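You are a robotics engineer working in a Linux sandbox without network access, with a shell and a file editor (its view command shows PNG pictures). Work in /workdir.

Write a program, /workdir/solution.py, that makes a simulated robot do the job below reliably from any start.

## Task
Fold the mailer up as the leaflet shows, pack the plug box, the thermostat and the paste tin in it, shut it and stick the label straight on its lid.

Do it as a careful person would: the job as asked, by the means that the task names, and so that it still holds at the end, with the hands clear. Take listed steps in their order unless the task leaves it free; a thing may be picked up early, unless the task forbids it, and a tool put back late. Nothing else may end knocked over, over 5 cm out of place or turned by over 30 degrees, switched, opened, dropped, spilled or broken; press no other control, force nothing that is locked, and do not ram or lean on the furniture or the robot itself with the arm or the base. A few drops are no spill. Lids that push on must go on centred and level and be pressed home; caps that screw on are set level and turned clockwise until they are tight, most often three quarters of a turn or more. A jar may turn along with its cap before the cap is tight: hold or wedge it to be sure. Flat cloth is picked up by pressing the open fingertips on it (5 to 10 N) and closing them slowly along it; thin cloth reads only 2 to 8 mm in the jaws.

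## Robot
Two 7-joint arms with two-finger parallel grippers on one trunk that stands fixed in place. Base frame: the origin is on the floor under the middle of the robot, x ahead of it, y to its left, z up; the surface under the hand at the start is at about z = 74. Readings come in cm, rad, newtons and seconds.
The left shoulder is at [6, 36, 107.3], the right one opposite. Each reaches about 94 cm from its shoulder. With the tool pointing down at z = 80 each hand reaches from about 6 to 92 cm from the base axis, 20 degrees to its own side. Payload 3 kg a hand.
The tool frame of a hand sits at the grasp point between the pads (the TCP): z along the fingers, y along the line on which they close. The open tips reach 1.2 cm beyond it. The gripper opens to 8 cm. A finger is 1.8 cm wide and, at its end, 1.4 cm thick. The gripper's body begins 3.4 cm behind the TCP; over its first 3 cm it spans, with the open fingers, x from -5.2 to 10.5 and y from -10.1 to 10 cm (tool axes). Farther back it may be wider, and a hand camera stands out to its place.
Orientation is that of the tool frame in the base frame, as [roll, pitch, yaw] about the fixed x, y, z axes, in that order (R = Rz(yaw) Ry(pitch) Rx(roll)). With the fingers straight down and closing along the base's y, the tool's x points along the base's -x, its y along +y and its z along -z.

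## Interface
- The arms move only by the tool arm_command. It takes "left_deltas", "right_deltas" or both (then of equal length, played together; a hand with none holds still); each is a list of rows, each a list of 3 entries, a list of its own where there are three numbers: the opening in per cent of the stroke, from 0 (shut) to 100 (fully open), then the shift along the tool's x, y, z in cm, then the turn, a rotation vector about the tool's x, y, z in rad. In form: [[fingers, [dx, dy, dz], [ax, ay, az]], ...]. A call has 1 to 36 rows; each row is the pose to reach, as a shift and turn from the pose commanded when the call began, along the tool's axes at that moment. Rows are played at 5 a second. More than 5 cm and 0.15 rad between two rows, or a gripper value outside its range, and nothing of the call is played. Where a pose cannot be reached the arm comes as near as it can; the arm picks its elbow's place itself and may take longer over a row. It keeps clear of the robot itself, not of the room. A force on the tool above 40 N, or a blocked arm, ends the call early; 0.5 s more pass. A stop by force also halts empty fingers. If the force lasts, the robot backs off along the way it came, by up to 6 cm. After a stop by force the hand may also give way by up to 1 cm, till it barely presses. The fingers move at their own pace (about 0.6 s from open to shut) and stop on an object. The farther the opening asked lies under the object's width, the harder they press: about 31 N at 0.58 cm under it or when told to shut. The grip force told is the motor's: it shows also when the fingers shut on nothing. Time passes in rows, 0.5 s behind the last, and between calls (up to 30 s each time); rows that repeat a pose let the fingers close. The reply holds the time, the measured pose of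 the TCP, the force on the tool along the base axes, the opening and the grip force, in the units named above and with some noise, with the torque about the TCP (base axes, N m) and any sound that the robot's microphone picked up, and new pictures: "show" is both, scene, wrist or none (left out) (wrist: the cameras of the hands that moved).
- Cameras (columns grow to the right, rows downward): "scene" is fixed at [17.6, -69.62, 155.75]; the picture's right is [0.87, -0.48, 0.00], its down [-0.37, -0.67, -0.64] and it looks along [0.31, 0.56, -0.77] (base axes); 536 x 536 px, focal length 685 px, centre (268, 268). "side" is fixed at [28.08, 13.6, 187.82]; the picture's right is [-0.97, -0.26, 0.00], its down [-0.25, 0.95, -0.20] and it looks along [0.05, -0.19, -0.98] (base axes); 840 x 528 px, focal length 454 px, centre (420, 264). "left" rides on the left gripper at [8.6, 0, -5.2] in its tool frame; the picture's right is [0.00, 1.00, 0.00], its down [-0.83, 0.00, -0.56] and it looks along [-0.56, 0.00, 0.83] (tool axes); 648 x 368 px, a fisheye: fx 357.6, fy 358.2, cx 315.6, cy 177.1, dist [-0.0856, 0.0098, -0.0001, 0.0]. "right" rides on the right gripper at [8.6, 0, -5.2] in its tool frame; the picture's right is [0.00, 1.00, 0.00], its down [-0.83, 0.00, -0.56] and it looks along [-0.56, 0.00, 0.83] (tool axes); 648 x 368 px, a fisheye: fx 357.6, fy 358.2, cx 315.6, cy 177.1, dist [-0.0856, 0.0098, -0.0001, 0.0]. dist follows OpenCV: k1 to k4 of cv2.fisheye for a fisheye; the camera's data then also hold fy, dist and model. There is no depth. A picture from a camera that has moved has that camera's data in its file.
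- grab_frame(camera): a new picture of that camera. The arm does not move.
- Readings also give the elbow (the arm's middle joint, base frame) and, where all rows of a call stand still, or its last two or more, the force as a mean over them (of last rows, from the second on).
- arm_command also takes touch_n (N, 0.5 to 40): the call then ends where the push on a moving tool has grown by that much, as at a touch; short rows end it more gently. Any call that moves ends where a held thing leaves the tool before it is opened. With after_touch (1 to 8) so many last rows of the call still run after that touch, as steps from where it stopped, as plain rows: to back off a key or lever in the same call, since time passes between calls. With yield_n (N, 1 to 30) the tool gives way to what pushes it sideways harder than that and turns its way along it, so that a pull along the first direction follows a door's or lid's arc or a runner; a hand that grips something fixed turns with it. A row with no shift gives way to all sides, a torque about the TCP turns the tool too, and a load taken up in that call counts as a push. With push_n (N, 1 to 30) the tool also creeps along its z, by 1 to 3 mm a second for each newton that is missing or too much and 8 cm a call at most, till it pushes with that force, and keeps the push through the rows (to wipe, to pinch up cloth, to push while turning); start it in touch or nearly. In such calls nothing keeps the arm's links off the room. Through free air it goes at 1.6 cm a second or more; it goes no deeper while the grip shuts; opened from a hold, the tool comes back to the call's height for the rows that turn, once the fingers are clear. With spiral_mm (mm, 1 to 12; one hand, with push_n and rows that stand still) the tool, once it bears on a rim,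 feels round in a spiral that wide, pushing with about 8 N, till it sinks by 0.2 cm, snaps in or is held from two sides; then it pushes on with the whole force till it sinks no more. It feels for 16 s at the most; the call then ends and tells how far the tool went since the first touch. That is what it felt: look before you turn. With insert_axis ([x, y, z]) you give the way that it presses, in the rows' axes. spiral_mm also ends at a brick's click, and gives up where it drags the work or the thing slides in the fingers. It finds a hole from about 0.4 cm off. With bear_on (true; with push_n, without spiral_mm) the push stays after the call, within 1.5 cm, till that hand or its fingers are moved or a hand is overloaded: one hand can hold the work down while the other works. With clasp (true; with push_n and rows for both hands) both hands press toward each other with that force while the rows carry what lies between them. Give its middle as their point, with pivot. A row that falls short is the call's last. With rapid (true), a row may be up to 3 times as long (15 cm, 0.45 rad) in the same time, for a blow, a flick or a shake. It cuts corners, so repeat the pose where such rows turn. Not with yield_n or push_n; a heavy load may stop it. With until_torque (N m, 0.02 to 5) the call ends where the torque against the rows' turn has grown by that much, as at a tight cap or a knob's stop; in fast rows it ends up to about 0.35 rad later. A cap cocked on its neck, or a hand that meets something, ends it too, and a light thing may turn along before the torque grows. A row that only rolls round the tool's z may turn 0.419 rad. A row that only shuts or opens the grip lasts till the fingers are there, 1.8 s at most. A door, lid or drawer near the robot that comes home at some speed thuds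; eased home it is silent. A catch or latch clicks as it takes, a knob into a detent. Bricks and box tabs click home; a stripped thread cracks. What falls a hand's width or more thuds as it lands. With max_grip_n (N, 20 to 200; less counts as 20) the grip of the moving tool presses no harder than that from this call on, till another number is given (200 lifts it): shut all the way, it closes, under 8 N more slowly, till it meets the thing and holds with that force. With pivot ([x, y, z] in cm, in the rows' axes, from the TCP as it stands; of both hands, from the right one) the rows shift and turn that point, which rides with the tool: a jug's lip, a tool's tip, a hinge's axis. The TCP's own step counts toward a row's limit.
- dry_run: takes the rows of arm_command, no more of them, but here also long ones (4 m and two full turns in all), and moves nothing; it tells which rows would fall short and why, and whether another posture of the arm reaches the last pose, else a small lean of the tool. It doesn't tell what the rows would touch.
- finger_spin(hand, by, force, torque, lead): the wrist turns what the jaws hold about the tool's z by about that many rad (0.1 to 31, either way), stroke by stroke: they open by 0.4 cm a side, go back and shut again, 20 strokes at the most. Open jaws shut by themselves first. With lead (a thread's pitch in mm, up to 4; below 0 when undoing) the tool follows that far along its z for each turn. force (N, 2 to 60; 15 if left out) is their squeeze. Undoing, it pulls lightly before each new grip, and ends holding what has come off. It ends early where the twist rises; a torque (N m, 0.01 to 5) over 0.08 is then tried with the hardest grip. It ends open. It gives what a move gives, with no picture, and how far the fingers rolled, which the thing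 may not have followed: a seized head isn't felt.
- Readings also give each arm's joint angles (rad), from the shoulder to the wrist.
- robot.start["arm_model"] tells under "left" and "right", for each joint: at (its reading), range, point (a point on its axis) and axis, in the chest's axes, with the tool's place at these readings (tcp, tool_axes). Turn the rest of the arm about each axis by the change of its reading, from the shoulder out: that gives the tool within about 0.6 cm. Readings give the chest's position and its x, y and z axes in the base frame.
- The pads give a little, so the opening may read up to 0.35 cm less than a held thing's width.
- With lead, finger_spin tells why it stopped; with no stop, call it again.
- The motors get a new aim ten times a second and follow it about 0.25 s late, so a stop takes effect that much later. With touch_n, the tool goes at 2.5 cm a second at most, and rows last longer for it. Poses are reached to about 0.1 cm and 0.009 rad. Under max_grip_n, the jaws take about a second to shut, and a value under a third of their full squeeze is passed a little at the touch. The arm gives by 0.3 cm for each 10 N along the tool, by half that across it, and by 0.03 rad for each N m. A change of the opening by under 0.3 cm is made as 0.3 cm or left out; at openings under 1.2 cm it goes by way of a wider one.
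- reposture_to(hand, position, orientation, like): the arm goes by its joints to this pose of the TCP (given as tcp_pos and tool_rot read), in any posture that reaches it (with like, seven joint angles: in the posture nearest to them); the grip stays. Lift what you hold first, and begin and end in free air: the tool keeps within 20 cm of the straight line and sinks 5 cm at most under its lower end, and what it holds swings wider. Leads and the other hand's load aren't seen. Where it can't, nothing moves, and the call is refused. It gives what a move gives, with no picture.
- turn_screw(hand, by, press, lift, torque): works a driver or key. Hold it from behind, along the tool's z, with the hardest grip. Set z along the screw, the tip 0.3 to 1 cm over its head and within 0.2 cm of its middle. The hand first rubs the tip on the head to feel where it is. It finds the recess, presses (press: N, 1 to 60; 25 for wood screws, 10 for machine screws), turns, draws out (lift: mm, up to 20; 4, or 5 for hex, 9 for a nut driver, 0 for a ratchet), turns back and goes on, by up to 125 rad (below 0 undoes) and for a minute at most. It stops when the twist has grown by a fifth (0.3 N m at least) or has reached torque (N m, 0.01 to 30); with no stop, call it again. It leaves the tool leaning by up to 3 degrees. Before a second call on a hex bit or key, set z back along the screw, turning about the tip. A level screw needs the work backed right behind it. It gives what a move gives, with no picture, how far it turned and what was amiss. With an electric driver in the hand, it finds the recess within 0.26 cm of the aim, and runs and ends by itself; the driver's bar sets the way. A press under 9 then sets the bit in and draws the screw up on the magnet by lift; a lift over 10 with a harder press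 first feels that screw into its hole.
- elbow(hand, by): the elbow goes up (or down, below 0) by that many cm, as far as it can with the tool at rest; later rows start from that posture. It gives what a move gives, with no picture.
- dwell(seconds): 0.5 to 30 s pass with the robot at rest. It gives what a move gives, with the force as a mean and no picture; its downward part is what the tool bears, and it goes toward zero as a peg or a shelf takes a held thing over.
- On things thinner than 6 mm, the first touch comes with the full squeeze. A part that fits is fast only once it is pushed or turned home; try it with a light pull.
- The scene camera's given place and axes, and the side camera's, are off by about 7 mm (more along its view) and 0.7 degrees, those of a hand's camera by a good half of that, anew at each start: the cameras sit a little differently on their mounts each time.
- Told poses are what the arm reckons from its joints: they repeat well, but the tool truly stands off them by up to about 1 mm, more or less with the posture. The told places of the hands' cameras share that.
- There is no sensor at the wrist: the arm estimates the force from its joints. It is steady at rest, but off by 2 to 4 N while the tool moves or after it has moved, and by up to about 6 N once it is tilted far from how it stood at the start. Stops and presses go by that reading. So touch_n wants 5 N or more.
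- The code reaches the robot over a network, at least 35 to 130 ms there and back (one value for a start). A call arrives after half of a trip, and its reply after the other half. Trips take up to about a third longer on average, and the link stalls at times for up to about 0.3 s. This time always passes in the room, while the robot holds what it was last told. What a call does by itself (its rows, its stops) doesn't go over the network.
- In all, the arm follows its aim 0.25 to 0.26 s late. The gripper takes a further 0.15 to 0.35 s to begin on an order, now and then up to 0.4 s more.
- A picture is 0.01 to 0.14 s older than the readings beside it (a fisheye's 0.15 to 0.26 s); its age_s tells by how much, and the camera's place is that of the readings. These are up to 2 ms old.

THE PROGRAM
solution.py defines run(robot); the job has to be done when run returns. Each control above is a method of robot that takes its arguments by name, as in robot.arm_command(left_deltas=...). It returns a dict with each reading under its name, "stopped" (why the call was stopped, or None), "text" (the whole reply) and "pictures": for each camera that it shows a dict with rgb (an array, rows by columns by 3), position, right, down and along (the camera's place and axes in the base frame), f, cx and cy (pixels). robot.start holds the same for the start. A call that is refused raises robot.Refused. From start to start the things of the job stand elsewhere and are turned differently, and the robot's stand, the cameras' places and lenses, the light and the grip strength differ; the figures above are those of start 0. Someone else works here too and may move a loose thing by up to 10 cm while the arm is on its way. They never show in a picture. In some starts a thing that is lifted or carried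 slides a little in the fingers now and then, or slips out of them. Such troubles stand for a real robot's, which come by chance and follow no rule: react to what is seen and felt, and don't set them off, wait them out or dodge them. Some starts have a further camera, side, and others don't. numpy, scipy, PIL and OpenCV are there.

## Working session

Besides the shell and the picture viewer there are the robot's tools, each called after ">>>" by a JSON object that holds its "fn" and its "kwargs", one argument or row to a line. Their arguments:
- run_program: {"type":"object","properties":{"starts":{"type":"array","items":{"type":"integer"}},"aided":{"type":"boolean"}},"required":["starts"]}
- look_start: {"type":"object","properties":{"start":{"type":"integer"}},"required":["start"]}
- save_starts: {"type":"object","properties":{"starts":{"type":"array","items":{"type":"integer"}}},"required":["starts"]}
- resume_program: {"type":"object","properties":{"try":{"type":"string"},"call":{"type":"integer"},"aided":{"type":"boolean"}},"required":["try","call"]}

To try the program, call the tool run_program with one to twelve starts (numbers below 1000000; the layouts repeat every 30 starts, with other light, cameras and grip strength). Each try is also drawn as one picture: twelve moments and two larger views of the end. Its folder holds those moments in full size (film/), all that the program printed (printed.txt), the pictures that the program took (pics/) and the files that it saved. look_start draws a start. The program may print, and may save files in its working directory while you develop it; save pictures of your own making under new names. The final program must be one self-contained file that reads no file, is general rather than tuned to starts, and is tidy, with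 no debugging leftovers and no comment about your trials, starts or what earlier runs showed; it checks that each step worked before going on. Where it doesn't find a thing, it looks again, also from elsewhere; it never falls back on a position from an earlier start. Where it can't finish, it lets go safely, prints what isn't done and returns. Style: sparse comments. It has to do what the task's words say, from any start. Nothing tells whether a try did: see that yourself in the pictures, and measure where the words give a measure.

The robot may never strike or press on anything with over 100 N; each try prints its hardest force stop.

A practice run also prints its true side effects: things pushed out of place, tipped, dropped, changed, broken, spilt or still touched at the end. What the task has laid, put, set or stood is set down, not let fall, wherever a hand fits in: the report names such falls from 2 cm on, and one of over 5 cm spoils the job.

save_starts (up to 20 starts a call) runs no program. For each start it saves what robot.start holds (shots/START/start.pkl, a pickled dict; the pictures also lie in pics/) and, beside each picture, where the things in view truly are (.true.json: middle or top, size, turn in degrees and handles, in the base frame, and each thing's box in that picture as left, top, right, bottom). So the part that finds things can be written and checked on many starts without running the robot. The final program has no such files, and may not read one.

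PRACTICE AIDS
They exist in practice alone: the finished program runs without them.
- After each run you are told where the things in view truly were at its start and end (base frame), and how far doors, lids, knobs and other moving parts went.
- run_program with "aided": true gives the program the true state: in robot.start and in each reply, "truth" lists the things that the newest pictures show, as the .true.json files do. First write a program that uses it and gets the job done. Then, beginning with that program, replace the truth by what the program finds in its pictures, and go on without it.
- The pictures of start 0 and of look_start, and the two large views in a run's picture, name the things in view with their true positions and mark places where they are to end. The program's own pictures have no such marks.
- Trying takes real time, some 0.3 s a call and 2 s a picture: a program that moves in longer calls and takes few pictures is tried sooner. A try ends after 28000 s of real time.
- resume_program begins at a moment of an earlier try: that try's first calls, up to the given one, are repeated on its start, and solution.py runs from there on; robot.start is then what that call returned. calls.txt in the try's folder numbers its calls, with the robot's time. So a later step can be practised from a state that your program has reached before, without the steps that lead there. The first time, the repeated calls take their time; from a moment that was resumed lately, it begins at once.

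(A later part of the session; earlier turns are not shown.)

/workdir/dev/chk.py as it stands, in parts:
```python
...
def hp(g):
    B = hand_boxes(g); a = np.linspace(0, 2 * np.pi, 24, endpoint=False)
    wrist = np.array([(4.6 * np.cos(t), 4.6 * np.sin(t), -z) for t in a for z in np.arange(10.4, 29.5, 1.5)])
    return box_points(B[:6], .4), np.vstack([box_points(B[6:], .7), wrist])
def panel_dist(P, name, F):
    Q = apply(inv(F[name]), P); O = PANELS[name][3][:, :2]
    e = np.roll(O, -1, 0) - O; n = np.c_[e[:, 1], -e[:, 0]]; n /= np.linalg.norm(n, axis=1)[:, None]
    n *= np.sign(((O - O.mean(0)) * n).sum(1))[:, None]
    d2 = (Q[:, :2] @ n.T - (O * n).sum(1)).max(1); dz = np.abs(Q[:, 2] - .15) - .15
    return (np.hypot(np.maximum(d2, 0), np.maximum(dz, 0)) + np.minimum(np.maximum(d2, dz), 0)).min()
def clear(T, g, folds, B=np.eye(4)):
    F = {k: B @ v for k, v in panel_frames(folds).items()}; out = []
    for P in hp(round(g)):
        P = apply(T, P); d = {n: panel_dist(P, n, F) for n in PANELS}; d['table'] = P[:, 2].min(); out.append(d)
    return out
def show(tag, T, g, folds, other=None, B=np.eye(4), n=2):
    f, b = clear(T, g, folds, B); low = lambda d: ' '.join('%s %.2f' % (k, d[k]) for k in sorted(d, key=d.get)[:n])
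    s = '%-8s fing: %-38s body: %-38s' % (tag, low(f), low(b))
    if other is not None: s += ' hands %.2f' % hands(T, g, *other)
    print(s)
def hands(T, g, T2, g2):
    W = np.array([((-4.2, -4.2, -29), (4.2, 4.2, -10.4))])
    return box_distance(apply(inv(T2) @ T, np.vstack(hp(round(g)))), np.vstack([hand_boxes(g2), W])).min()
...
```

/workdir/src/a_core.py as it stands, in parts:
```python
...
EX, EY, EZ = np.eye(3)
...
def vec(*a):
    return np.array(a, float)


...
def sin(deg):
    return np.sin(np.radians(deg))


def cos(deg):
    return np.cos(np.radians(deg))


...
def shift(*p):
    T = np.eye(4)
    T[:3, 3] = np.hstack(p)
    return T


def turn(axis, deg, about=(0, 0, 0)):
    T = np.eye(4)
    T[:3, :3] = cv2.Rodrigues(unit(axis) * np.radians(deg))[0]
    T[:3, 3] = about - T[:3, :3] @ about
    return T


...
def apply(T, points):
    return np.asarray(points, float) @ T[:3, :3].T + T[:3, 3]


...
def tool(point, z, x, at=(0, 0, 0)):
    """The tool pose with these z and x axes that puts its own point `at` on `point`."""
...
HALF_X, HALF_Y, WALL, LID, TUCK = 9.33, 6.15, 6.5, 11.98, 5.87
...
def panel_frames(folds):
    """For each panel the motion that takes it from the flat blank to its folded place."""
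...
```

```bash
cd /workdir; cat >> dev/chk.py <<'E'
def touch(R, g, folds, name, flat, gap=0.):
    """pose with orientation R whose tip middle is under the flat point of the panel, just touching its outer face"""
    F = panel_frames(folds); P = apply(F[name], vec(*flat, 0)); n = -F[name][:3, 2]; lo, hi = 0., 5.
    for _ in range(9):
        m = (lo + hi) / 2; T = shift(P + n * m) @ R @ shift(0, 0, -.4)
        if panel_dist(apply(T, hp(g)[0]), name, F) > gap: hi = m
        else: lo = m
    return shift(P + n * hi) @ R @ shift(0, 0, -.4), hi
def orient(az, lean, spin):
    """leaning toward azimuth az; spin 0 = camera on top"""
    d = vec(cos(az), sin(az), 0)
    return tool(vec(0, 0, 0), -d * sin(lean) - EZ * cos(lean), -d * cos(lean) + EZ * sin(lean)) @ turn(EZ, spin)
def worst(T, g, folds, target, other=None):
    f, b = clear(T, g, folds); d = {'f ' + k: v for k, v in f.items() if k not in target}; d.update({'b ' + k: v for k, v in b.items()})
    if other is not None: d['hands'] = hands(T, g, *other) - 1.5
    k = min(d, key=d.get); return d[k], k
E
cat > dev/t3.py <<'E'
exec(open('/workdir/dev/chk.py').read())
from scipy.optimize import minimize
hold=tool(vec(-7,-HALF_Y,5.9),vec(sin(12),0,-cos(12)),-EX)
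base={'front':90,'back':80}
show('hold',hold,4,base)
rng=np.random.default_rng(0)
for name,sy,extra,inits in (('right front ear',-1,{},[(0,25,90,12.8,10),(-45,30,45,12.8,10),(0,50,0,12.8,10),(-90,20,180,12.8,10),(-30,45,0,13,10)]),('right back ear',1,{'right front ear':80},[(0,65,0,13,9.5),(-20,60,0,13,9.5),(20,65,0,13,9.5),(10,60,30,13,9.5),(-10,60,-30,13,9.5)])):
    def f(v,pr=False):
        R=orient(*v[:3]); out=[]
        for e in (0,25,50,80,110,140):
            folds=dict(base,**extra); folds[name]=e
            T,off=touch(R,0,folds,name,(min(v[3],13.2),sy*np.clip(v[4],8,10.8))); out.append(worst(T,0,folds,[name],(hold,4))+(off,))
        if pr: print(name,v,[('%.1f %s %.1f'%o) for o in out])
        return -min(o[0] for o in out)
    for v in inits:
        v=np.array(v,float); r=minimize(f,v,method='Nelder-Mead',options=dict(maxfev=70,initial_simplex=np.vstack([v,v+np.diag([15,10,20,-.5,.7])]))); f(r.x,True)
E
time python dev/t3.py
```

```text
hold     fing: front 0.01 left front ear 0.73         body: front 2.16 left front ear 2.42        
right front ear [ -7.63  26.15 108.35  12.59   9.98] ['2.0 b right front ear 1.8', '2.2 f right outer 1.9', '2.2 f right outer 1.8', '2.2 f right outer 1.8', '1.9 b right back ear 1.8', '0.8 b front 1.3']
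right front ear [-22.74  24.06  29.02  13.21  11.16] ['3.0 f front 1.7', '2.6 f front 1.5', '2.2 f front 1.4', '2.0 b front 1.8', '1.5 b lid 1.8', '1.5 f front 2.1']
right front ear [-25.82  30.42  41.5   12.5   11.13] ['2.1 f front 1.6', '1.9 f front 1.2', '2.1 f front 1.7', '1.6 f front 1.9', '1.3 f front 1.7', '1.3 b front 2.2']
right front ear [-58.3   13.47 164.35  12.81  10.75] ['2.7 b right front ear 1.8', '2.2 b front 1.5', '1.2 f front 1.1', '1.4 f front 1.8', '1.1 b front 2.3', '1.1 b front 2.5']
right front ear [-28.2   17.93  25.15  12.48  10.72] ['2.4 f front 1.7', '1.8 f front 1.4', '1.4 f front 1.4', '1.4 f front 1.8', '1.1 f front 1.9', '1.1 hands 2.2']
right back ear [ 0.62 67.23  8.27 12.9   9.54] ['0.2 b table 2.8', '0.2 b right wing 1.8', '0.6 b right wing 1.8', '1.1 b right inner 1.4', '0.8 b right wing 1.5', '0.2 b right wing 1.8']
right back ear [-21.21  58.09  16.21  13.02   9.64] ['0.3 b right back ear 3.8', '0.1 b right wing 2.7', '-0.0 b right wing 1.7', '0.9 b right wing 1.8', '0.1 b right front ear 1.4', '-0.0 b front 1.6']
right back ear [ 8.08 66.49  6.63 12.52  9.3 ] ['0.1 b table 2.6', '0.1 b right wing 1.8', '0.4 b right wing 1.8', '0.9 b right inner 1.2', '0.4 b right wing 1.6', '0.1 b right wing 1.8']
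right back ear [20.53 57.25 20.02 13.3  10.06] ['1.2 b table 1.8', '-0.1 b right wing 1.8', '-0.1 b right wing 1.8', '0.2 b right wing 1.2', '-0.1 b right wing 1.8', '-0.1 b right wing 2.0']
right back ear [ -6.37  55.39 -12.09  13.07   9.25] ['-0.1 b right wing 3.3', '1.0 b right wing 2.1', '1.8 f right outer 1.8', '0.3 b right wing 1.4', '-0.1 b right wing 1.6', '-0.1 b right front ear 1.7']
real	0m44.552s
user	0m41.955s
sys	0m2.735s
```

```bash
cd /workdir; ls; cat mk; cat src/a_core.py
```

```text
dev
mk
pics
runs
shots
solution.py
src
start0
#!/bin/bash
# mk part [mock args]: builds solution.py from src + dev/aid.py + dev/part.py
cd /workdir; p=$1; shift; cat src/[a-y]_*.py dev/aid.py dev/$p.py > solution.py; [ $# -gt 0 ] && python dev/mock.py "$@" | grep -i mock; true
"""Folds a roll-end mailer, packs it, shuts it and labels it. Lengths in cm, fold angles in degrees."""
import cv2
import numpy as np
from scipy.optimize import least_squares
from scipy.spatial.transform import Rotation

TABLE = 74.0
TIP = 1.22
HANDS = ('left', 'right')
OTHER = {'left': 'right', 'right': 'left'}
SIDE = {'left': -1, 'right': 1}
EX, EY, EZ = np.eye(3)


class Failed(Exception):
    pass


# ---------------------------------------------------------------- geometry

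def vec(*a):
    return np.array(a, float)


def unit(v):
    return np.asarray(v, float) / np.linalg.norm(v)


def sin(deg):
    return np.sin(np.radians(deg))


def cos(deg):
    return np.cos(np.radians(deg))


def wrap(deg, period=360):
    return (deg + period / 2) % period - period / 2


def span(a, b, step):
    return np.linspace(a, b, max(1, int(np.ceil(abs(b - a) / step))) + 1)


def rotvec(T):
    return Rotation.from_matrix(T[:3, :3]).as_rotvec()


def shift(*p):
    T = np.eye(4)
    T[:3, 3] = np.hstack(p)
    return T


def turn(axis, deg, about=(0, 0, 0)):
    T = np.eye(4)
    T[:3, :3] = cv2.Rodrigues(unit(axis) * np.radians(deg))[0]
    T[:3, 3] = about - T[:3, :3] @ about
    return T


def inv(T):
    out = np.eye(4)
    out[:3, :3] = T[:3, :3].T
    out[:3, 3] = -T[:3, :3].T @ T[:3, 3]
    return out


def apply(T, points):
    return np.asarray(points, float) @ T[:3, :3].T + T[:3, 3]


def on_table(x, y, yaw):
    return shift(x, y, TABLE) @ turn(EZ, yaw)


def yaw_of(T):
    return np.degrees(np.arctan2(T[1, 0], T[0, 0]))


def tool(point, z, x, at=(0, 0, 0)):
    """The tool pose with these z and x axes that puts its own point `at` on `point`."""
    z = unit(z)
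    x = unit(x - z * np.dot(x, z))
    T = np.eye(4)
    T[:3, :3] = np.column_stack([x, np.cross(z, x), z])
    T[:3, 3] = point - T[:3, :3] @ at
    return T


def between(A, B, step=4.0, angle=8.0):
    """Poses on the straight way from A (left out) to B."""
    r, d = rotvec(inv(A) @ B), B[:3, 3] - A[:3, 3]
    n = max(1, int(np.ceil(max(np.linalg.norm(d) / step, np.degrees(np.linalg.norm(r)) / angle) - 1e-6)))
    out = []
    for k in range(1, n + 1):
        T = shift(d * k / n) @ A
        T[:3, :3] = A[:3, :3] @ cv2.Rodrigues(r * k / n)[0]
        out.append(T)
    return out


def mirrored(T, s):
    """A tool pose for the mailer's right side (s = 1) or its mirror image on the left (s = -1)."""
    return np.diag([s, 1, 1, 1.0]) @ T @ np.diag([1, s, 1, 1.0])


# ---------------------------------------------------------------- the mailer
# Its frame: origin on the table under the floor's middle, x along the walls with the ears, y toward the lid.

CARD = 0.3
HALF_X, HALF_Y, WALL, LID, TUCK = 9.33, 6.15, 6.5, 11.98, 5.87


def _panels():
    def both(half):
        return half + [(-x, y) for x, y in half[::-1]]

    ear = [(9, 6.5), (14.7, 6.5), (14.7, 10.9), (12, 12.35), (9, 12.4)]
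    wing = [(8.22, 12.95), (10.3, 13.35), (12.2, 14.6), (13.5, 16.4), (13.9, 18.3), (13.9, 22), (8.22, 23.9)]
    table = {
        'floor': (None, (0, 0), EX, both([(HALF_X, -HALF_Y), (HALF_X, HALF_Y)])),
        'front': ('floor', (0, -HALF_Y), -EX, both([(9, -12.65), (9, -HALF_Y)])),
        'back': ('floor', (0, HALF_Y), EX, both([(9, HALF_Y), (9, 12.65)])),
        'lid': ('back', (0, 12.65), EX, both([(8.22, 12.65), (8.22, 24.63)])),
        'tuck': ('lid', (0, 24.63), EX, both([(7.8, 24.63), (7.8, 28.3), (7.2, 29.8), (5.7, 30.5)])),
    }
    for side, s in SIDE.items():
        for name, parent, x, outline in (
                ('front ear', 'front', 9, [(x, -y) for x, y in ear]),
                ('back ear', 'back', 9, ear),
                ('wing', 'lid', 8.22, wing),
                ('outer', 'floor', HALF_X, [(HALF_X, -6.15), (15.83, -6.15), (15.83, 6.15), (HALF_X, 6.15)]),
                ('top', side + ' outer', 15.83, [(15.83, -6.15), (16.52, -6.15), (16.52, 6.15), (15.83, 6.15)]),
                ('inner', side + ' top', 16.52, [(16.52, -5.8), (22.9, -5.8), (22.9, 5.8), (16.52, 5.8)])):
            table[f'{side} {name}'] = (parent, (s * x, 0), -s * EY, [(s * x, y) for x, y in outline])
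    return {name: (parent, vec(*hinge, CARD / 2), axis, np.array([(x, y, CARD / 2) for x, y in outline]))
            for name, (parent, hinge, axis, outline) in table.items()}


PANELS = _panels()


def panel_frames(folds):
    """For each panel the motion that takes it from the flat blank to its folded place."""
    frames = {None: np.eye(4)}
    for name, (parent, hinge, axis, _) in PANELS.items():
        frames[name] = frames[parent] @ turn(axis, folds.get(name, 0), hinge)
    del frames[None]
    return frames


# ---------------------------------------------------------------- the arms

class Arm:
    """Kinematics of one arm, to tell beforehand which ways it can go."""

    def __init__(self, start, hand):
        model = start['arm_model'][hand]
        chest = shift(start['chest position'])
        chest[:3, :3] = np.array(start['chest axes']).T
        self.q0 = np.array(model['at'])
        self.low, self.high = np.array(model['range']).T
        self.points = apply(chest, model['point'])
        self.axes = np.array(model['axis']) @ chest[:3, :3].T
        self.tool0 = chest @ shift(model['tcp'])
        self.tool0[:3, :3] = chest[:3, :3] @ np.array(model['tool_axes']).T
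        self.inward = SIDE[hand] * np.sign(self.axes[5, 1])

    def forward(self, q):
        T, points, axes = np.eye(4), np.empty((7, 3)), np.empty((7, 3))
        for i in range(7):
            points[i], axes[i] = apply(T, self.points[i]), T[:3, :3] @ self.axes[i]
            T = T @ turn(self.axes[i], np.degrees(q[i] - self.q0[i]), self.points[i])
        return T @ self.tool0, points, axes

    def solve(self, goal, q):
        """Joint angles near q that reach the goal, or None."""
        low, high = self.low + 0.04, self.high - 0.04
        for _ in range(25):
            T, points, axes = self.forward(q)
            error = np.r_[(goal[:3, 3] - T[:3, 3]) / 30, rotvec(goal @ inv(T))]
            if np.abs(error).max() < 0.002:
                return q
            J = np.vstack([np.cross(axes, T[:3, 3] - points).T / 30, axes.T])
            free = np.ones(7)
            for _ in range(2):
                Jf = J * free
                step = Jf.T @ np.linalg.solve(Jf @ Jf.T + 1e-3 * np.eye(6), error)
                free = free * ~((q + step < low) | (q + step > high))
            q = np.clip(q + step * min(1, 0.3 / (np.abs(step).max() + 1e-9)), low, high)
        return None

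    def follow(self, poses, q):
        """Joint angles along a dense way, or None."""
        out = []
        for T in poses:
            q = self.solve(T, q)
            if q is None:
                return None
            out.append(q)
        return out

    def balls(self, q):
        """Spheres (x, y, z, r) round the arm, from the elbow to the flange."""
        T, points, axes = self.forward(q)
        elbow, wrist, cover = points[3], points[4], axes[5] * self.inward
        ahead = unit(np.sign(axes[4] @ (wrist - elbow)) * axes[4])
        out = [(*elbow, 8.5), (*(elbow + points[1]) / 2, 8)]
        out += [(*(wrist - ahead * d), 6.2) for d in (0, 20, 26, 32, 38)]
        out += [(*(wrist - ahead * d + cover * c), 5) for d, c in ((0, 7.5), (7, 8), (14, 6.5), (20, 4))]
        out += [(*apply(T, (0, 0, -d)), 5) for d in (13, 17, 21, 25)]
        return np.array(out)


def hand_boxes(opening):
    """Boxes (low corner, high corner) round the gripper in its tool frame; the fingers come first."""
    g = opening / 25
    fingers = [((-0.9, g, -0.55), (0.9, g + 1.45, TIP)), ((-1.05, g, -1.5), (1.05, g + 2.05, -0.55)),
               ((-1.05, g, -3.4), (1.05, g + 2.65, -1.5))]
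    fingers += [((a[0], -b[1], a[2]), (b[0], -a[1], b[2])) for a, b in fingers]
    return np.array(fingers + [((-2, -10.2, -5), (2, 10.2, -3.4)), ((-3.1, -10.2, -10.4), (3.1, 10.2, -5)),
                               ((-5.2, -1.5, -9), (-2, 1.5, -5.3)), ((7, -1.4, -7.6), (10.5, 1.4, -4)),
                               ((3, -0.7, -9.6), (7.5, 0.7, -6.6))])


def box_points(boxes, gap):
    out = []
    for low, high in boxes:
        grid = np.stack(np.meshgrid(*[span(a, b, gap) for a, b in zip(low, high)]), -1).reshape(-1, 3)
        out.append(grid[((grid == low) | (grid == high)).any(1)])
    return np.vstack(out)


def box_distance(points, boxes):
    """Signed distance of each point from the nearest box."""
    d = np.maximum(boxes[:, 0] - points[:, None], points[:, None] - boxes[:, 1])
    return (np.linalg.norm(np.maximum(d, 0), axis=2) + np.minimum(d.max(2), 0)).min(1)
```

```bash
cd /workdir; cat src/b_rig.py; cat dev/aid.py; cat dev/f1.py; cat dev/f2.py
```

```text
# ---------------------------------------------------------------- moving

class Stopped(Failed):
    pass


def upright(T):
    """The nearest pose with the fingers straight down."""
    axis = np.cross(T[:3, 2], -EZ)
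    if np.linalg.norm(axis) < 1e-4:
        return T.copy()
    return turn(axis, np.degrees(np.arccos(np.clip(-T[2, 2], -1, 1))), T[:3, 3]) @ T


def raised(T, z):
    return shift(0, 0, max(0, z - T[2, 3])) @ T


def back_off(T, d):
    return T @ shift(0, 0, -d)


def dense(start, poses, step=4.0, angle=7.5):
    out = [start]
    for T in poses:
        out += between(out[-1], T, step, angle)
    return out[1:]


class Rig:
    """The robot with absolute poses (4 x 4, base frame) in place of its relative rows."""

    def __init__(self, robot):
        self.robot, self.reply = robot, robot.start
        self.arms = {h: Arm(robot.start, h) for h in HANDS}
        self.aim = {h: self.pose(h) for h in HANDS}
        self.opening = {h: 100.0 if self.width(h) > 7.5 else 12.5 * self.width(h) for h in HANDS}

    def pose(self, hand):
        T = shift(self.reply[hand + '_tcp_pos'])
        T[:3, :3] = Rotation.from_euler('xyz', self.reply[hand + '_tool_rot']).as_matrix()
        return T

    def joints(self, hand):
        return np.array(self.reply[hand + '_joint angles'])

    def width(self, hand):
        return self.reply[hand + '_grip_width']

    def force(self, hand):
        return np.array(self.reply[hand + '_wrist_force'])

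    def picture(self, camera):
        return self.robot.grab_frame(camera=camera)['pictures'][camera]

    def wait(self, seconds):
        self.reply = self.robot.dwell(seconds=seconds)

    def play(self, rows, **options):
        """Plays rows (pose, opening) of one hand or both, in as few calls as may be."""
        count = max(map(len, rows.values()))
        rows = {h: r + r[-1:] * (count - len(r)) for h, r in rows.items()}
        done = 0
        while done < count:
            local = {h: [(inv(self.aim[h]) @ T, g) for T, g in r[done:done + 36]] for h, r in rows.items()}
            n = min(next((i for i, (D, _) in enumerate(r) if i and np.trace(D) < 1.8), len(r)) for r in local.values())
            deltas = {h + '_deltas': [[float(g), D[:3, 3].tolist(), rotvec(D).tolist()] for D, g in r[:n]]
                      for h, r in local.items()}
            self.reply = self.robot.arm_command(**deltas, **options)
            done += n
            for h, r in rows.items():
                self.aim[h], self.opening[h] = r[done - 1]
            short = next((line for line in self.reply['text'].splitlines() if 'short' in line), None)
            if self.reply['stopped'] or short or 'push_n' in options:
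                for h in HANDS if self.reply['stopped'] else rows:
                    self.aim[h] = self.pose(h)
            if self.reply['stopped'] or short:
                raise Stopped(self.reply['stopped'] or short)

    def rows(self, hand, way, step=4.0, angle=7.5):
        """A way is a list of poses or of (pose, opening); the opening changes evenly toward each."""
        out = [(self.aim[hand], self.opening[hand])]
        for goal in way:
            T0, g0 = out[-1]
            T, g = goal if isinstance(goal, tuple) else (goal, g0)
            poses = between(T0, T, step, angle)
            out += [(P, g0 + (g - g0) * (k + 1) / len(poses)) for k, P in enumerate(poses)]
        return out[1:]

    def go(self, hand, way, step=4.0, angle=7.5, **options):
        self.play({hand: self.rows(hand, way, step, angle)}, **options)

    def grip(self, hand, opening, **options):
        self.play({hand: [(self.aim[hand], opening)] * 3}, **options)

    def settle(self, hand, T, tolerance=0.03):
        """Takes out what the arm's own control leaves of the way to a pose."""
        for _ in range(4):
            error = T[:3, 3] - self.pose(hand)[:3, 3]
            if np.abs(error).max() < tolerance:
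                return
            self.go(hand, [shift(np.clip(0.9 * error, -0.3, 0.3)) @ self.aim[hand]], step=0.15)

    def press(self, hand, force, rows=8, direction=-EZ, **options):
        T = self.aim[hand]
        self.go(hand, [T] * rows, push_n=force, insert_axis=(direction @ T[:3, :3]).tolist(), **options)

    def route(self, hand, way, height, start=None):
        """A way over `height` to the first pose from which the arm can go on through the rest, and its joints."""
        T0, q0 = start or (self.aim[hand], self.joints(hand))
        A, B = upright(raised(T0, height)), upright(raised(way[0], height))
        near = wrap(yaw_of(B) - yaw_of(A))
        for swing in (near, near - 360 * np.sign(near)):
            over = [shift(t * (B[:3, 3] - A[:3, 3])) @ turn(EZ, t * swing, A[:3, 3]) @ A for t in span(0, 1, 0.25)]
            lead = [raised(T0, min(height, T0[2, 3] + 8))] + over + [raised(way[0], min(height, way[0][2, 3] + 8)), way[0]]
            joints = self.arms[hand].follow(dense(T0, lead + list(way[1:]), 8, 15), q0)
            if joints is not None:
                return lead, joints
        return None

    def travel(self, hand, way, height, opening=None):
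        """Goes to the first pose of a way, in a posture that suits the rest of it."""
        found = self.route(hand, way, height)
        if found is None:
            raise Failed(f'the {hand} arm cannot reach there')
        lead = found[0]
        self.go(hand, lead[:1] + [(T, self.opening[hand] if opening is None else opening) for T in lead[1:]], step=4.8)

    def rest(self, hand):
        """Takes a hand up and out of the other's way."""
        self.travel(hand, [tool(vec(42, -42 * SIDE[hand], TABLE + 34), -EZ, -EX)], TABLE + 30)


# ---------------------------------------------------------------- dev aids
np.set_printoptions(suppress=True, precision=2, linewidth=200)
NAMES = {'front': 'front wall', 'back': 'back wall', 'lid': 'lid', 'tuck': 'tuck flap'}
for _s in HANDS:
    NAMES.update({f'{_s} {a}': f'{_s} {b}' for a, b in (('front ear', 'front ear'), ('back ear', 'back ear'), ('wing', 'lid wing'), ('outer', 'outer wall'), ('top', 'wall top'), ('inner', 'inner wall'))})
KNOWN = {}
def truth(rig, cams=('side',), need=()):
    T = {}
    for c in list(cams) + ['scene', 'left', 'right']:
        if c not in cams and 'mailer' in T and all('mailer ' + NAMES.get(n, '') in T or n in T for n in need): break
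        for t in rig.robot.grab_frame(camera=c)['truth']: T.setdefault(t['name'], t)
    return T
def true_box(T):
    m = T['mailer']; yaw = m['yaw']; v = 0
    for n in ('front', 'back', 'left outer', 'right outer'):
        t = T.get('mailer ' + NAMES[n])
        if t: v += complex(*t['axis'][:2]) / complex(*PANELS[n][2][:2])
    if v: yaw = np.degrees(np.angle(v))
    return on_table(*m['centre'][:2], yaw)
def true_folds(T):
    return {n: T['mailer ' + k]['now'] for n, k in NAMES.items() if 'mailer ' + k in T}
def report(rig, tag, need=(), cams=('side',), box=None):
    T = truth(rig, cams, need); B = true_box(T); f = true_folds(T); KNOWN.update(f)
    ab = lambda n: ''.join(w[0] for w in n.split()).upper() if ' ' in n else n
    s = '%s: box %s %.1f z%.2f t%s |' % (tag, B[:2, 3], yaw_of(B), T['mailer']['centre'][2] - 74.15, T['mailer']['tilt'])
    s += ' '.join('%s=%.0f' % (ab(n), a) for n, a in f.items() if abs(a) > 1.5 or n in need)
    for h in HANDS:
        p = apply(inv(B), rig.pose(h)[:3, 3])
        if np.linalg.norm(p) < 33: s += ' | %s %s F%s w%.2f' % (h[0], p, np.round(rig.force(h) @ B[:3, :3]).astype(int), rig.width(h))
    print(s); return B
CAMERA = tool(vec(8.6, 0, -5.2), vec(-.56, 0, .83), EY)
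def eye(at, target, down):
    a = unit(np.array(target, float) - at); return tool(np.array(at, float), a, np.cross(down, a)) @ inv(CAMERA)

def run(robot):
    rig = Rig(robot); T = truth(rig, ('side', 'scene'))
    c = np.array(T['thermostat']['centre'])
    rig.travel('left', [eye(c + vec(-15, 3, 9), c + vec(0,0,-2), EZ)], 95); rig.picture('left')
    rig.travel('left', [eye(c + vec(-9, 0, 14), c, EX)], 95); rig.picture('left')
    for name, x in (('thermostat', 64), ('paste tin', 54), ('plug box', 44)):
        t = T[name]; c = np.array(t['centre']); yaw = wrap(t['yaw'], 180) if name == 'plug box' else 0
        z = {'thermostat': 2.2, 'paste tin': 1.8, 'plug box': 1.7}[name]
        G = tool(vec(c[0], c[1], 74 + z), -EZ, -vec(cos(yaw), sin(yaw), 0)); P = tool(vec(x, 54, 74 + z + .1), -EZ, -EX)
        rig.travel('left', [back_off(G, 6), G], 88, 100); rig.picture('left'); rig.go('left', [G], step=1.5)
        rig.grip('left', 0); print(name, t, rig.width('left'), rig.reply['left_grasp_force'])
        rig.go('left', [back_off(G, 8), back_off(P, 8), back_off(P, 1)]); print(rig.force('left'), rig.width('left'))
        rig.go('left', [P], step=.3); rig.grip('left', 100); rig.go('left', [back_off(P, 8)])
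    B = report(rig, 'parked')
    H = B @ shift(0, -HALF_Y, 0); L = 6.5; x = 2.8; cam = 1
    hold = H @ tool(vec(-1, 8.2, CARD), vec(0, -sin(20), -cos(20)), EY, at=(.9, 0, TIP))
    def lifter(y, z, lean=0):
        T = tool(vec(x, y, z), vec(0, sin(lean), -cos(lean)), cam * EX)
        return H @ T @ shift(0, -np.sign(T[1, 1]) * 1.45, -TIP)
    def arc(a, r=L, dz=.05): return lifter(-r * cos(a) - .15 * sin(a), .15 + r * sin(a) - .15 * cos(a) + dz, max(0, a - 15) * .45)
    rig.travel('right', [lifter(-L - .8, 4)], 90, 0)
    rig.go('right', [lifter(-L - .8, .5)], step=1); rig.go('right', [lifter(-L - .8, -.22)], step=.08)
    z0 = rig.pose('right')[2, 3] - 74 - TIP; print('table', z0, rig.force('right'))
    rig.go('right', [lifter(-L - .8, z0 + .4)], step=.2)
    rig.travel('left', [shift(0, 0, 5) @ hold], 90, 100)
    rig.go('left', [shift(0, 0, .6) @ hold], step=1.5); rig.go('left', [shift(0, 0, -.05) @ hold], step=.12)
    rig.press('left', 16, 10, bear_on=True)
    rig.go('right', [lifter(-L - .5, z0 + .12)], step=.08); rig.settle('right', lifter(-L - .5, z0 + .07))
    rig.go('right', [shift(.5 * H[:3, 1]) @ rig.aim['right']], step=.1); report(rig, 'near', ['front'])
    dz = rig.aim['right'][2, 3] - rig.pose('right')[2, 3]
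    rig.press('right', 8, 6, H[:3, 1]); report(rig, 'push', ['front'])
    for a0, a1 in ((0, 20), (20, 45)):
        D = shift(rig.aim['right'][:3, 3] - arc(a0)[:3, 3]); A = rig.aim['right']
        rig.go('right', [D @ arc(a) for a in span(a0, a1, 3)[1:]], push_n=8, insert_axis=(H[:3, 1] @ A[:3, :3]).tolist()); report(rig, a1, ['front'])
    rig.go('right', [arc(a, r, 0) for a, r in ((55, 6.2), (62, 5.9), (70, 5.6), (78, 5.5))], step=.5); report(rig, 78, ['front'])
    rig.wait(3)
    rig.go('right', [arc(60, 6), arc(45, 7), arc(42, 9)], step=1); report(rig, 'free', ['front'])
    P = H @ tool(vec(x, -5.9 * cos(58), .15 + 5.9 * sin(58)), vec(0, cos(58), -sin(58)), cam * EX)
    rig.go('right', [(back_off(P, 4), 80)], step=2); rig.go('right', [P], step=1); report(rig, 'round', ['front'])
    rig.grip('right', 0); report(rig, 'pinch', ['front'])

def dry(rig, h, Ts):
    A = inv(rig.aim[h]); r = rig.robot.dry_run(**{h + '_deltas': [[rig.opening[h], (A @ T)[:3, 3].tolist(), rotvec(A @ T).tolist()] for T in Ts]})
    print('dry', r['text'][:500])
def run(robot):
    rig = Rig(robot); B = report(rig, 'start'); L = 6.5; x = 2.8
    def ang():
        T = truth(rig, ('right',), ['front']); return true_folds(T)['front'], T['mailer']
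    def lifter(y, z, lean=0):
        T = tool(vec(x, y, z), vec(0, sin(lean), -cos(lean)), EX)
        return H @ T @ shift(0, -np.sign(T[1, 1]) * 1.3, -TIP)
    def arc(a, r=L, dz=.05): return lifter(-r * cos(a) - .15 * sin(a), .15 + r * sin(a) - .15 * cos(a) + dz, max(0, a - 15) * .45)
    H = B @ shift(0, -HALF_Y, 0)
    dry(rig, 'right', [arc(a) for a in range(5, 81, 5)])
    for gap, h, v in ((.3, -.1, .05), (.3, -.1, .05), (.6, -.1, .05), (.6, -.2, .05), (.6, -.05, .05), (.6, -.1, .1), (.3, 0, .05), (.3, -.2, .1)):
        H = true_box(truth(rig)) @ shift(0, -HALF_Y, 0); st = 'go'
        try:
            rig.go('right', [lifter(-L - gap, 1), lifter(-L - gap, .35)], step=.5); st = 'down'
            rig.go('right', [lifter(-L - gap, h)], step=.04); fz = rig.force('right')[2]; z = rig.pose('right')[2, 3] - 75.22; st = 'slide'
            rig.go('right', [lifter(-L + .1, h)], step=v); st = 'press'
            rig.press('right', 8, 5, H[:3, 1]); A = rig.aim['right']; p0 = (A[:3, 3] - lifter(0, 0)[:3, 3]) @ H[:3, :3]; f0 = rig.force('right') @ H[:3, :3]; st = 'lift'
            rig.go('right', [shift(0, 0, .9) @ A], step=.3, push_n=8, insert_axis=(H[:3, 1] @ A[:3, :3]).tolist())
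            f1 = rig.force('right') @ H[:3, :3]; dz = rig.pose('right')[2, 3] - A[2, 3]; a1, m = ang()
            print(gap, h, v, 'down %.2f %.1f' % (z, fz), 'at', p0[1:], 'F', f0, f1, 'dz %.2f' % dz, a1, 'holder', rig.force('left')[2])
            rig.go('right', [shift(-1 * H[:3, 1]) @ rig.aim['right']], step=.5)
        except Stopped as e:
            print(gap, h, v, st, str(e)[:150]); rig.go('right', [shift(-.5 * H[:3, 1] + .5 * EZ) @ rig.aim['right']], step=.5); rig.press('left', 16, 10, bear_on=True)
```

```bash
cd /workdir; cat dev/chk.py; cat dev/mock.py; cat dev/geo.py; ls dev tries 2>/dev/null | head -100
```

```text
"""offline clearance checks in the mailer frame"""
import functools, pickle
exec(open('/workdir/src/a_core.py').read())
np.set_printoptions(suppress=True, precision=2, linewidth=160)
@functools.lru_cache(None)
def hp(g):
    B = hand_boxes(g); a = np.linspace(0, 2 * np.pi, 24, endpoint=False)
    wrist = np.array([(4.6 * np.cos(t), 4.6 * np.sin(t), -z) for t in a for z in np.arange(10.4, 29.5, 1.5)])
    return box_points(B[:6], .4), np.vstack([box_points(B[6:], .7), wrist])
def panel_dist(P, name, F):
    Q = apply(inv(F[name]), P); O = PANELS[name][3][:, :2]
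    e = np.roll(O, -1, 0) - O; n = np.c_[e[:, 1], -e[:, 0]]; n /= np.linalg.norm(n, axis=1)[:, None]
    n *= np.sign(((O - O.mean(0)) * n).sum(1))[:, None]
    d2 = (Q[:, :2] @ n.T - (O * n).sum(1)).max(1); dz = np.abs(Q[:, 2] - .15) - .15
    return (np.hypot(np.maximum(d2, 0), np.maximum(dz, 0)) + np.minimum(np.maximum(d2, dz), 0)).min()
def clear(T, g, folds, B=np.eye(4)):
    F = {k: B @ v for k, v in panel_frames(folds).items()}; out = []
    for P in hp(round(g)):
        P = apply(T, P); d = {n: panel_dist(P, n, F) for n in PANELS}; d['table'] = P[:, 2].min(); out.append(d)
    return out
def show(tag, T, g, folds, other=None, B=np.eye(4), n=2):
    f, b = clear(T, g, folds, B); low = lambda d: ' '.join('%s %.2f' % (k, d[k]) for k in sorted(d, key=d.get)[:n])
    s = '%-8s fing: %-38s body: %-38s' % (tag, low(f), low(b))
    if other is not None: s += ' hands %.2f' % hands(T, g, *other)
    print(s)
def hands(T, g, T2, g2):
    W = np.array([((-4.2, -4.2, -29), (4.2, 4.2, -10.4))])
    return box_distance(apply(inv(T2) @ T, np.vstack(hp(round(g)))), np.vstack([hand_boxes(g2), W])).min()
START = pickle.load(open('/workdir/shots/15/start.pkl', 'rb'))
ARMS = {h: Arm(START, h) for h in HANDS}
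def reach(h, Ts):
    a = ARMS[h]; T0 = a.forward(a.q0)[0]; best = None
    for mid in (None, 1, -1):
        way = [Ts[0]] if mid is None else [shift(Ts[0][:3, 3] - T0[:3, 3]) @ T0 @ turn(EZ, 100 * mid), Ts[0]]
        P = [T0]
        for T in way: P += between(P[-1], T)
        n = len(P)
        for T in Ts[1:]: P += between(P[-1], T)
        Q = a.follow(P, a.q0)
        if Q is not None: return np.array(Q[n - 1:])
def touch(R, g, folds, name, flat, gap=0.):
    """pose with orientation R whose tip middle is under the flat point of the panel, just touching its outer face"""
    F = panel_frames(folds); P = apply(F[name], vec(*flat, 0)); n = -F[name][:3, 2]; lo, hi = 0., 5.
    for _ in range(9):
        m = (lo + hi) / 2; T = shift(P + n * m) @ R @ shift(0, 0, -.4)
        if panel_dist(apply(T, hp(g)[0]), name, F) > gap: hi = m
        else: lo = m
    return shift(P + n * hi) @ R @ shift(0, 0, -.4), hi
def orient(az, lean, spin):
    """leaning toward azimuth az; spin 0 = camera on top"""
    d = vec(cos(az), sin(az), 0)
    return tool(vec(0, 0, 0), -d * sin(lean) - EZ * cos(lean), -d * cos(lean) + EZ * sin(lean)) @ turn(EZ, spin)
def worst(T, g, folds, target, other=None):
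    f, b = clear(T, g, folds); d = {'f ' + k: v for k, v in f.items() if k not in target}; d.update({'b ' + k: v for k, v in b.items()})
    if other is not None: d['hands'] = hands(T, g, *other) - 1.5
    k = min(d, key=d.get); return d[k], k
"""kinematic stand-in for the robot: python dev/mock.py START [yaw x y]"""
import sys, pickle, json, glob, copy, numpy as np
from scipy.spatial.transform import Rotation
S = {}; exec(open('/workdir/solution.py').read(), S)
class Robot:
    class Refused(Exception): pass
    def __init__(s, n):
        s.start = pickle.load(open(f'/workdir/shots/{n}/start.pkl', 'rb')); s.T = {}
        for f in glob.glob(f'/workdir/shots/{n}/pics/*.true.json'):
            for t in json.load(open(f))['things']: s.T.setdefault(t['name'], t)
        s.T = {k: v for k, v in s.T.items() if 'now' not in v}
        s.arms = {h: S['Arm'](s.start, h) for h in S['HANDS']}; s.r = dict(s.start); s.n = 0; s.t = 0
        s.q = {h: np.array(s.start[h + '_joint angles']) for h in s.arms}; s.P = {}
        for h in s.arms:
            s.P[h] = S['shift'](s.start[h + '_tcp_pos']); s.P[h][:3, :3] = Rotation.from_euler('xyz', s.start[h + '_tool_rot']).as_matrix()
    def arm_command(s, **a):
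        s.n += 1; rows = {h: a[h + '_deltas'] for h in s.arms if h + '_deltas' in a}; P0 = dict(s.P); worst = 99
        for i in range(len(next(iter(rows.values())))):
            s.t += .2
            for h, r in rows.items():
                g, d, w = r[i]; D = S['shift'](d); D[:3, :3] = Rotation.from_rotvec(w).as_matrix(); T = P0[h] @ D
                E = S['inv'](s.P[h]) @ T; assert np.linalg.norm(E[:3, 3]) <= 5 and np.linalg.norm(S['rotvec'](E)) <= .15 and 0 <= g <= 100 and len(r) <= 36
                q = s.arms[h].solve(T, s.q[h])
                if q is None: print('  mock: call', s.n, h, 'unreachable', T[:3, 3], s.q[h])
                else: s.q[h] = q
                s.P[h] = T; s.r[h + '_grip_width'] = max(.3, g * .08)
            A, B = (s.arms[h].balls(s.q[h]) for h in s.arms)
            worst = min(worst, (np.linalg.norm(A[:, None, :3] - B[None, :, :3], axis=2) - A[:, None, 3] - B[None, :, 3]).min(),
                        S['box_distance'](S['apply'](S['inv'](s.P['left']) @ s.P['right'], S['box_points'](S['hand_boxes'](100)[6:], 2)), S['hand_boxes'](100)[6:]).min())
        if worst < .5: print('  mock: call', s.n, 'arms near %.1f' % worst)
        for h in s.arms:
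            s.r[h + '_tcp_pos'] = s.P[h][:3, 3].tolist(); s.r[h + '_tool_rot'] = Rotation.from_matrix(s.P[h][:3, :3]).as_euler('xyz').tolist(); s.r[h + '_joint angles'] = s.q[h].tolist()
        s.r['stopped'] = None; s.r['text'] = ''; return dict(s.r)
    def dwell(s, seconds): s.t += seconds; return dict(s.r)
    def grab_frame(s, camera): return dict(s.r, truth=list(s.T.values()))
r = Robot(int(sys.argv[1]))
if len(sys.argv) > 2: r.T['mailer'].update(yaw=float(sys.argv[2]), centre=[float(sys.argv[3]), float(sys.argv[4]), 74.1])
S['report'] = lambda rig, *a, **k: S['true_box'](r.T)
S['run'](r); print('mock ok', r.n, 'calls', round(r.t), 's')
import json, glob, pickle, numpy as np, cv2
def load(f):
    c = json.load(open(f.replace('.png', '.json'))); c['rgb'] = cv2.imread(f)[:, :, ::-1].copy(); return c
def project(c, P):
    D = np.asarray(P, float) - np.array(c['position'])
    x, y, z = D @ np.array(c['right']), D @ np.array(c['down']), D @ np.array(c['along'])
    if c.get('model') == 'fisheye':
        r = np.hypot(x, y) + 1e-9; t = np.arctan2(r, z); k = c['dist']
        d = t * (1 + k[0] * t**2 + k[1] * t**4 + k[2] * t**6 + k[3] * t**8)
        return np.stack([c['cx'] + c['f'] * d * x / r, c['cy'] + c['fy'] * d * y / r], -1)
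    return np.stack([c['cx'] + c['f'] * x / z, c['cy'] + c['f'] * y / z], -1)
def rect(c, o, u, v, ur, vr, s, grid=1, lab=2):
    """picture of the plane o + a u + b v; a to the right, b up"""
    a = np.arange(ur[0], ur[1], 1 / s); b = np.arange(vr[1], vr[0], -1 / s)
    A, B = np.meshgrid(a, b)
    q = project(c, np.array(o) + A[..., None] * np.array(u) + B[..., None] * np.array(v)).astype(np.float32) - 0.5
    im = cv2.remap(np.ascontiguousarray(c['rgb'][:, :, ::-1]), q[..., 0], q[..., 1], cv2.INTER_CUBIC)
    if grid:
        for x in np.arange(np.ceil(ur[0]), ur[1], grid):
            for y in np.arange(np.ceil(vr[0]), vr[1], grid):
                cv2.circle(im, (int(round((x - ur[0]) * s)), int(round((vr[1] - y) * s))), 1, (0, 255, 255) if (x % 5 or y % 5) else (0, 0, 255), -1)
        for x in np.arange(np.ceil(ur[0]), ur[1], 1):
            if x % lab == 0: cv2.putText(im, '%d' % x, (int((x - ur[0]) * s) - 6, im.shape[0] - 4), 0, .4, (0, 255, 0), 1)
        for y in np.arange(np.ceil(vr[0]), vr[1], 1):
            if y % lab == 0: cv2.putText(im, '%d' % y, (2, int((vr[1] - y) * s) + 4), 0, .4, (0, 255, 0), 1)
    return im
dev:
aid.py
base.py
chk.py
e1.py
e2.py
e3.py
e4.py
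e5.py
e6.py
e7.py
e8.py
e9.py
f1.py
f2.py
geo.py
layouts.py
mock.py
t1.py
t2.py
t3.py
```

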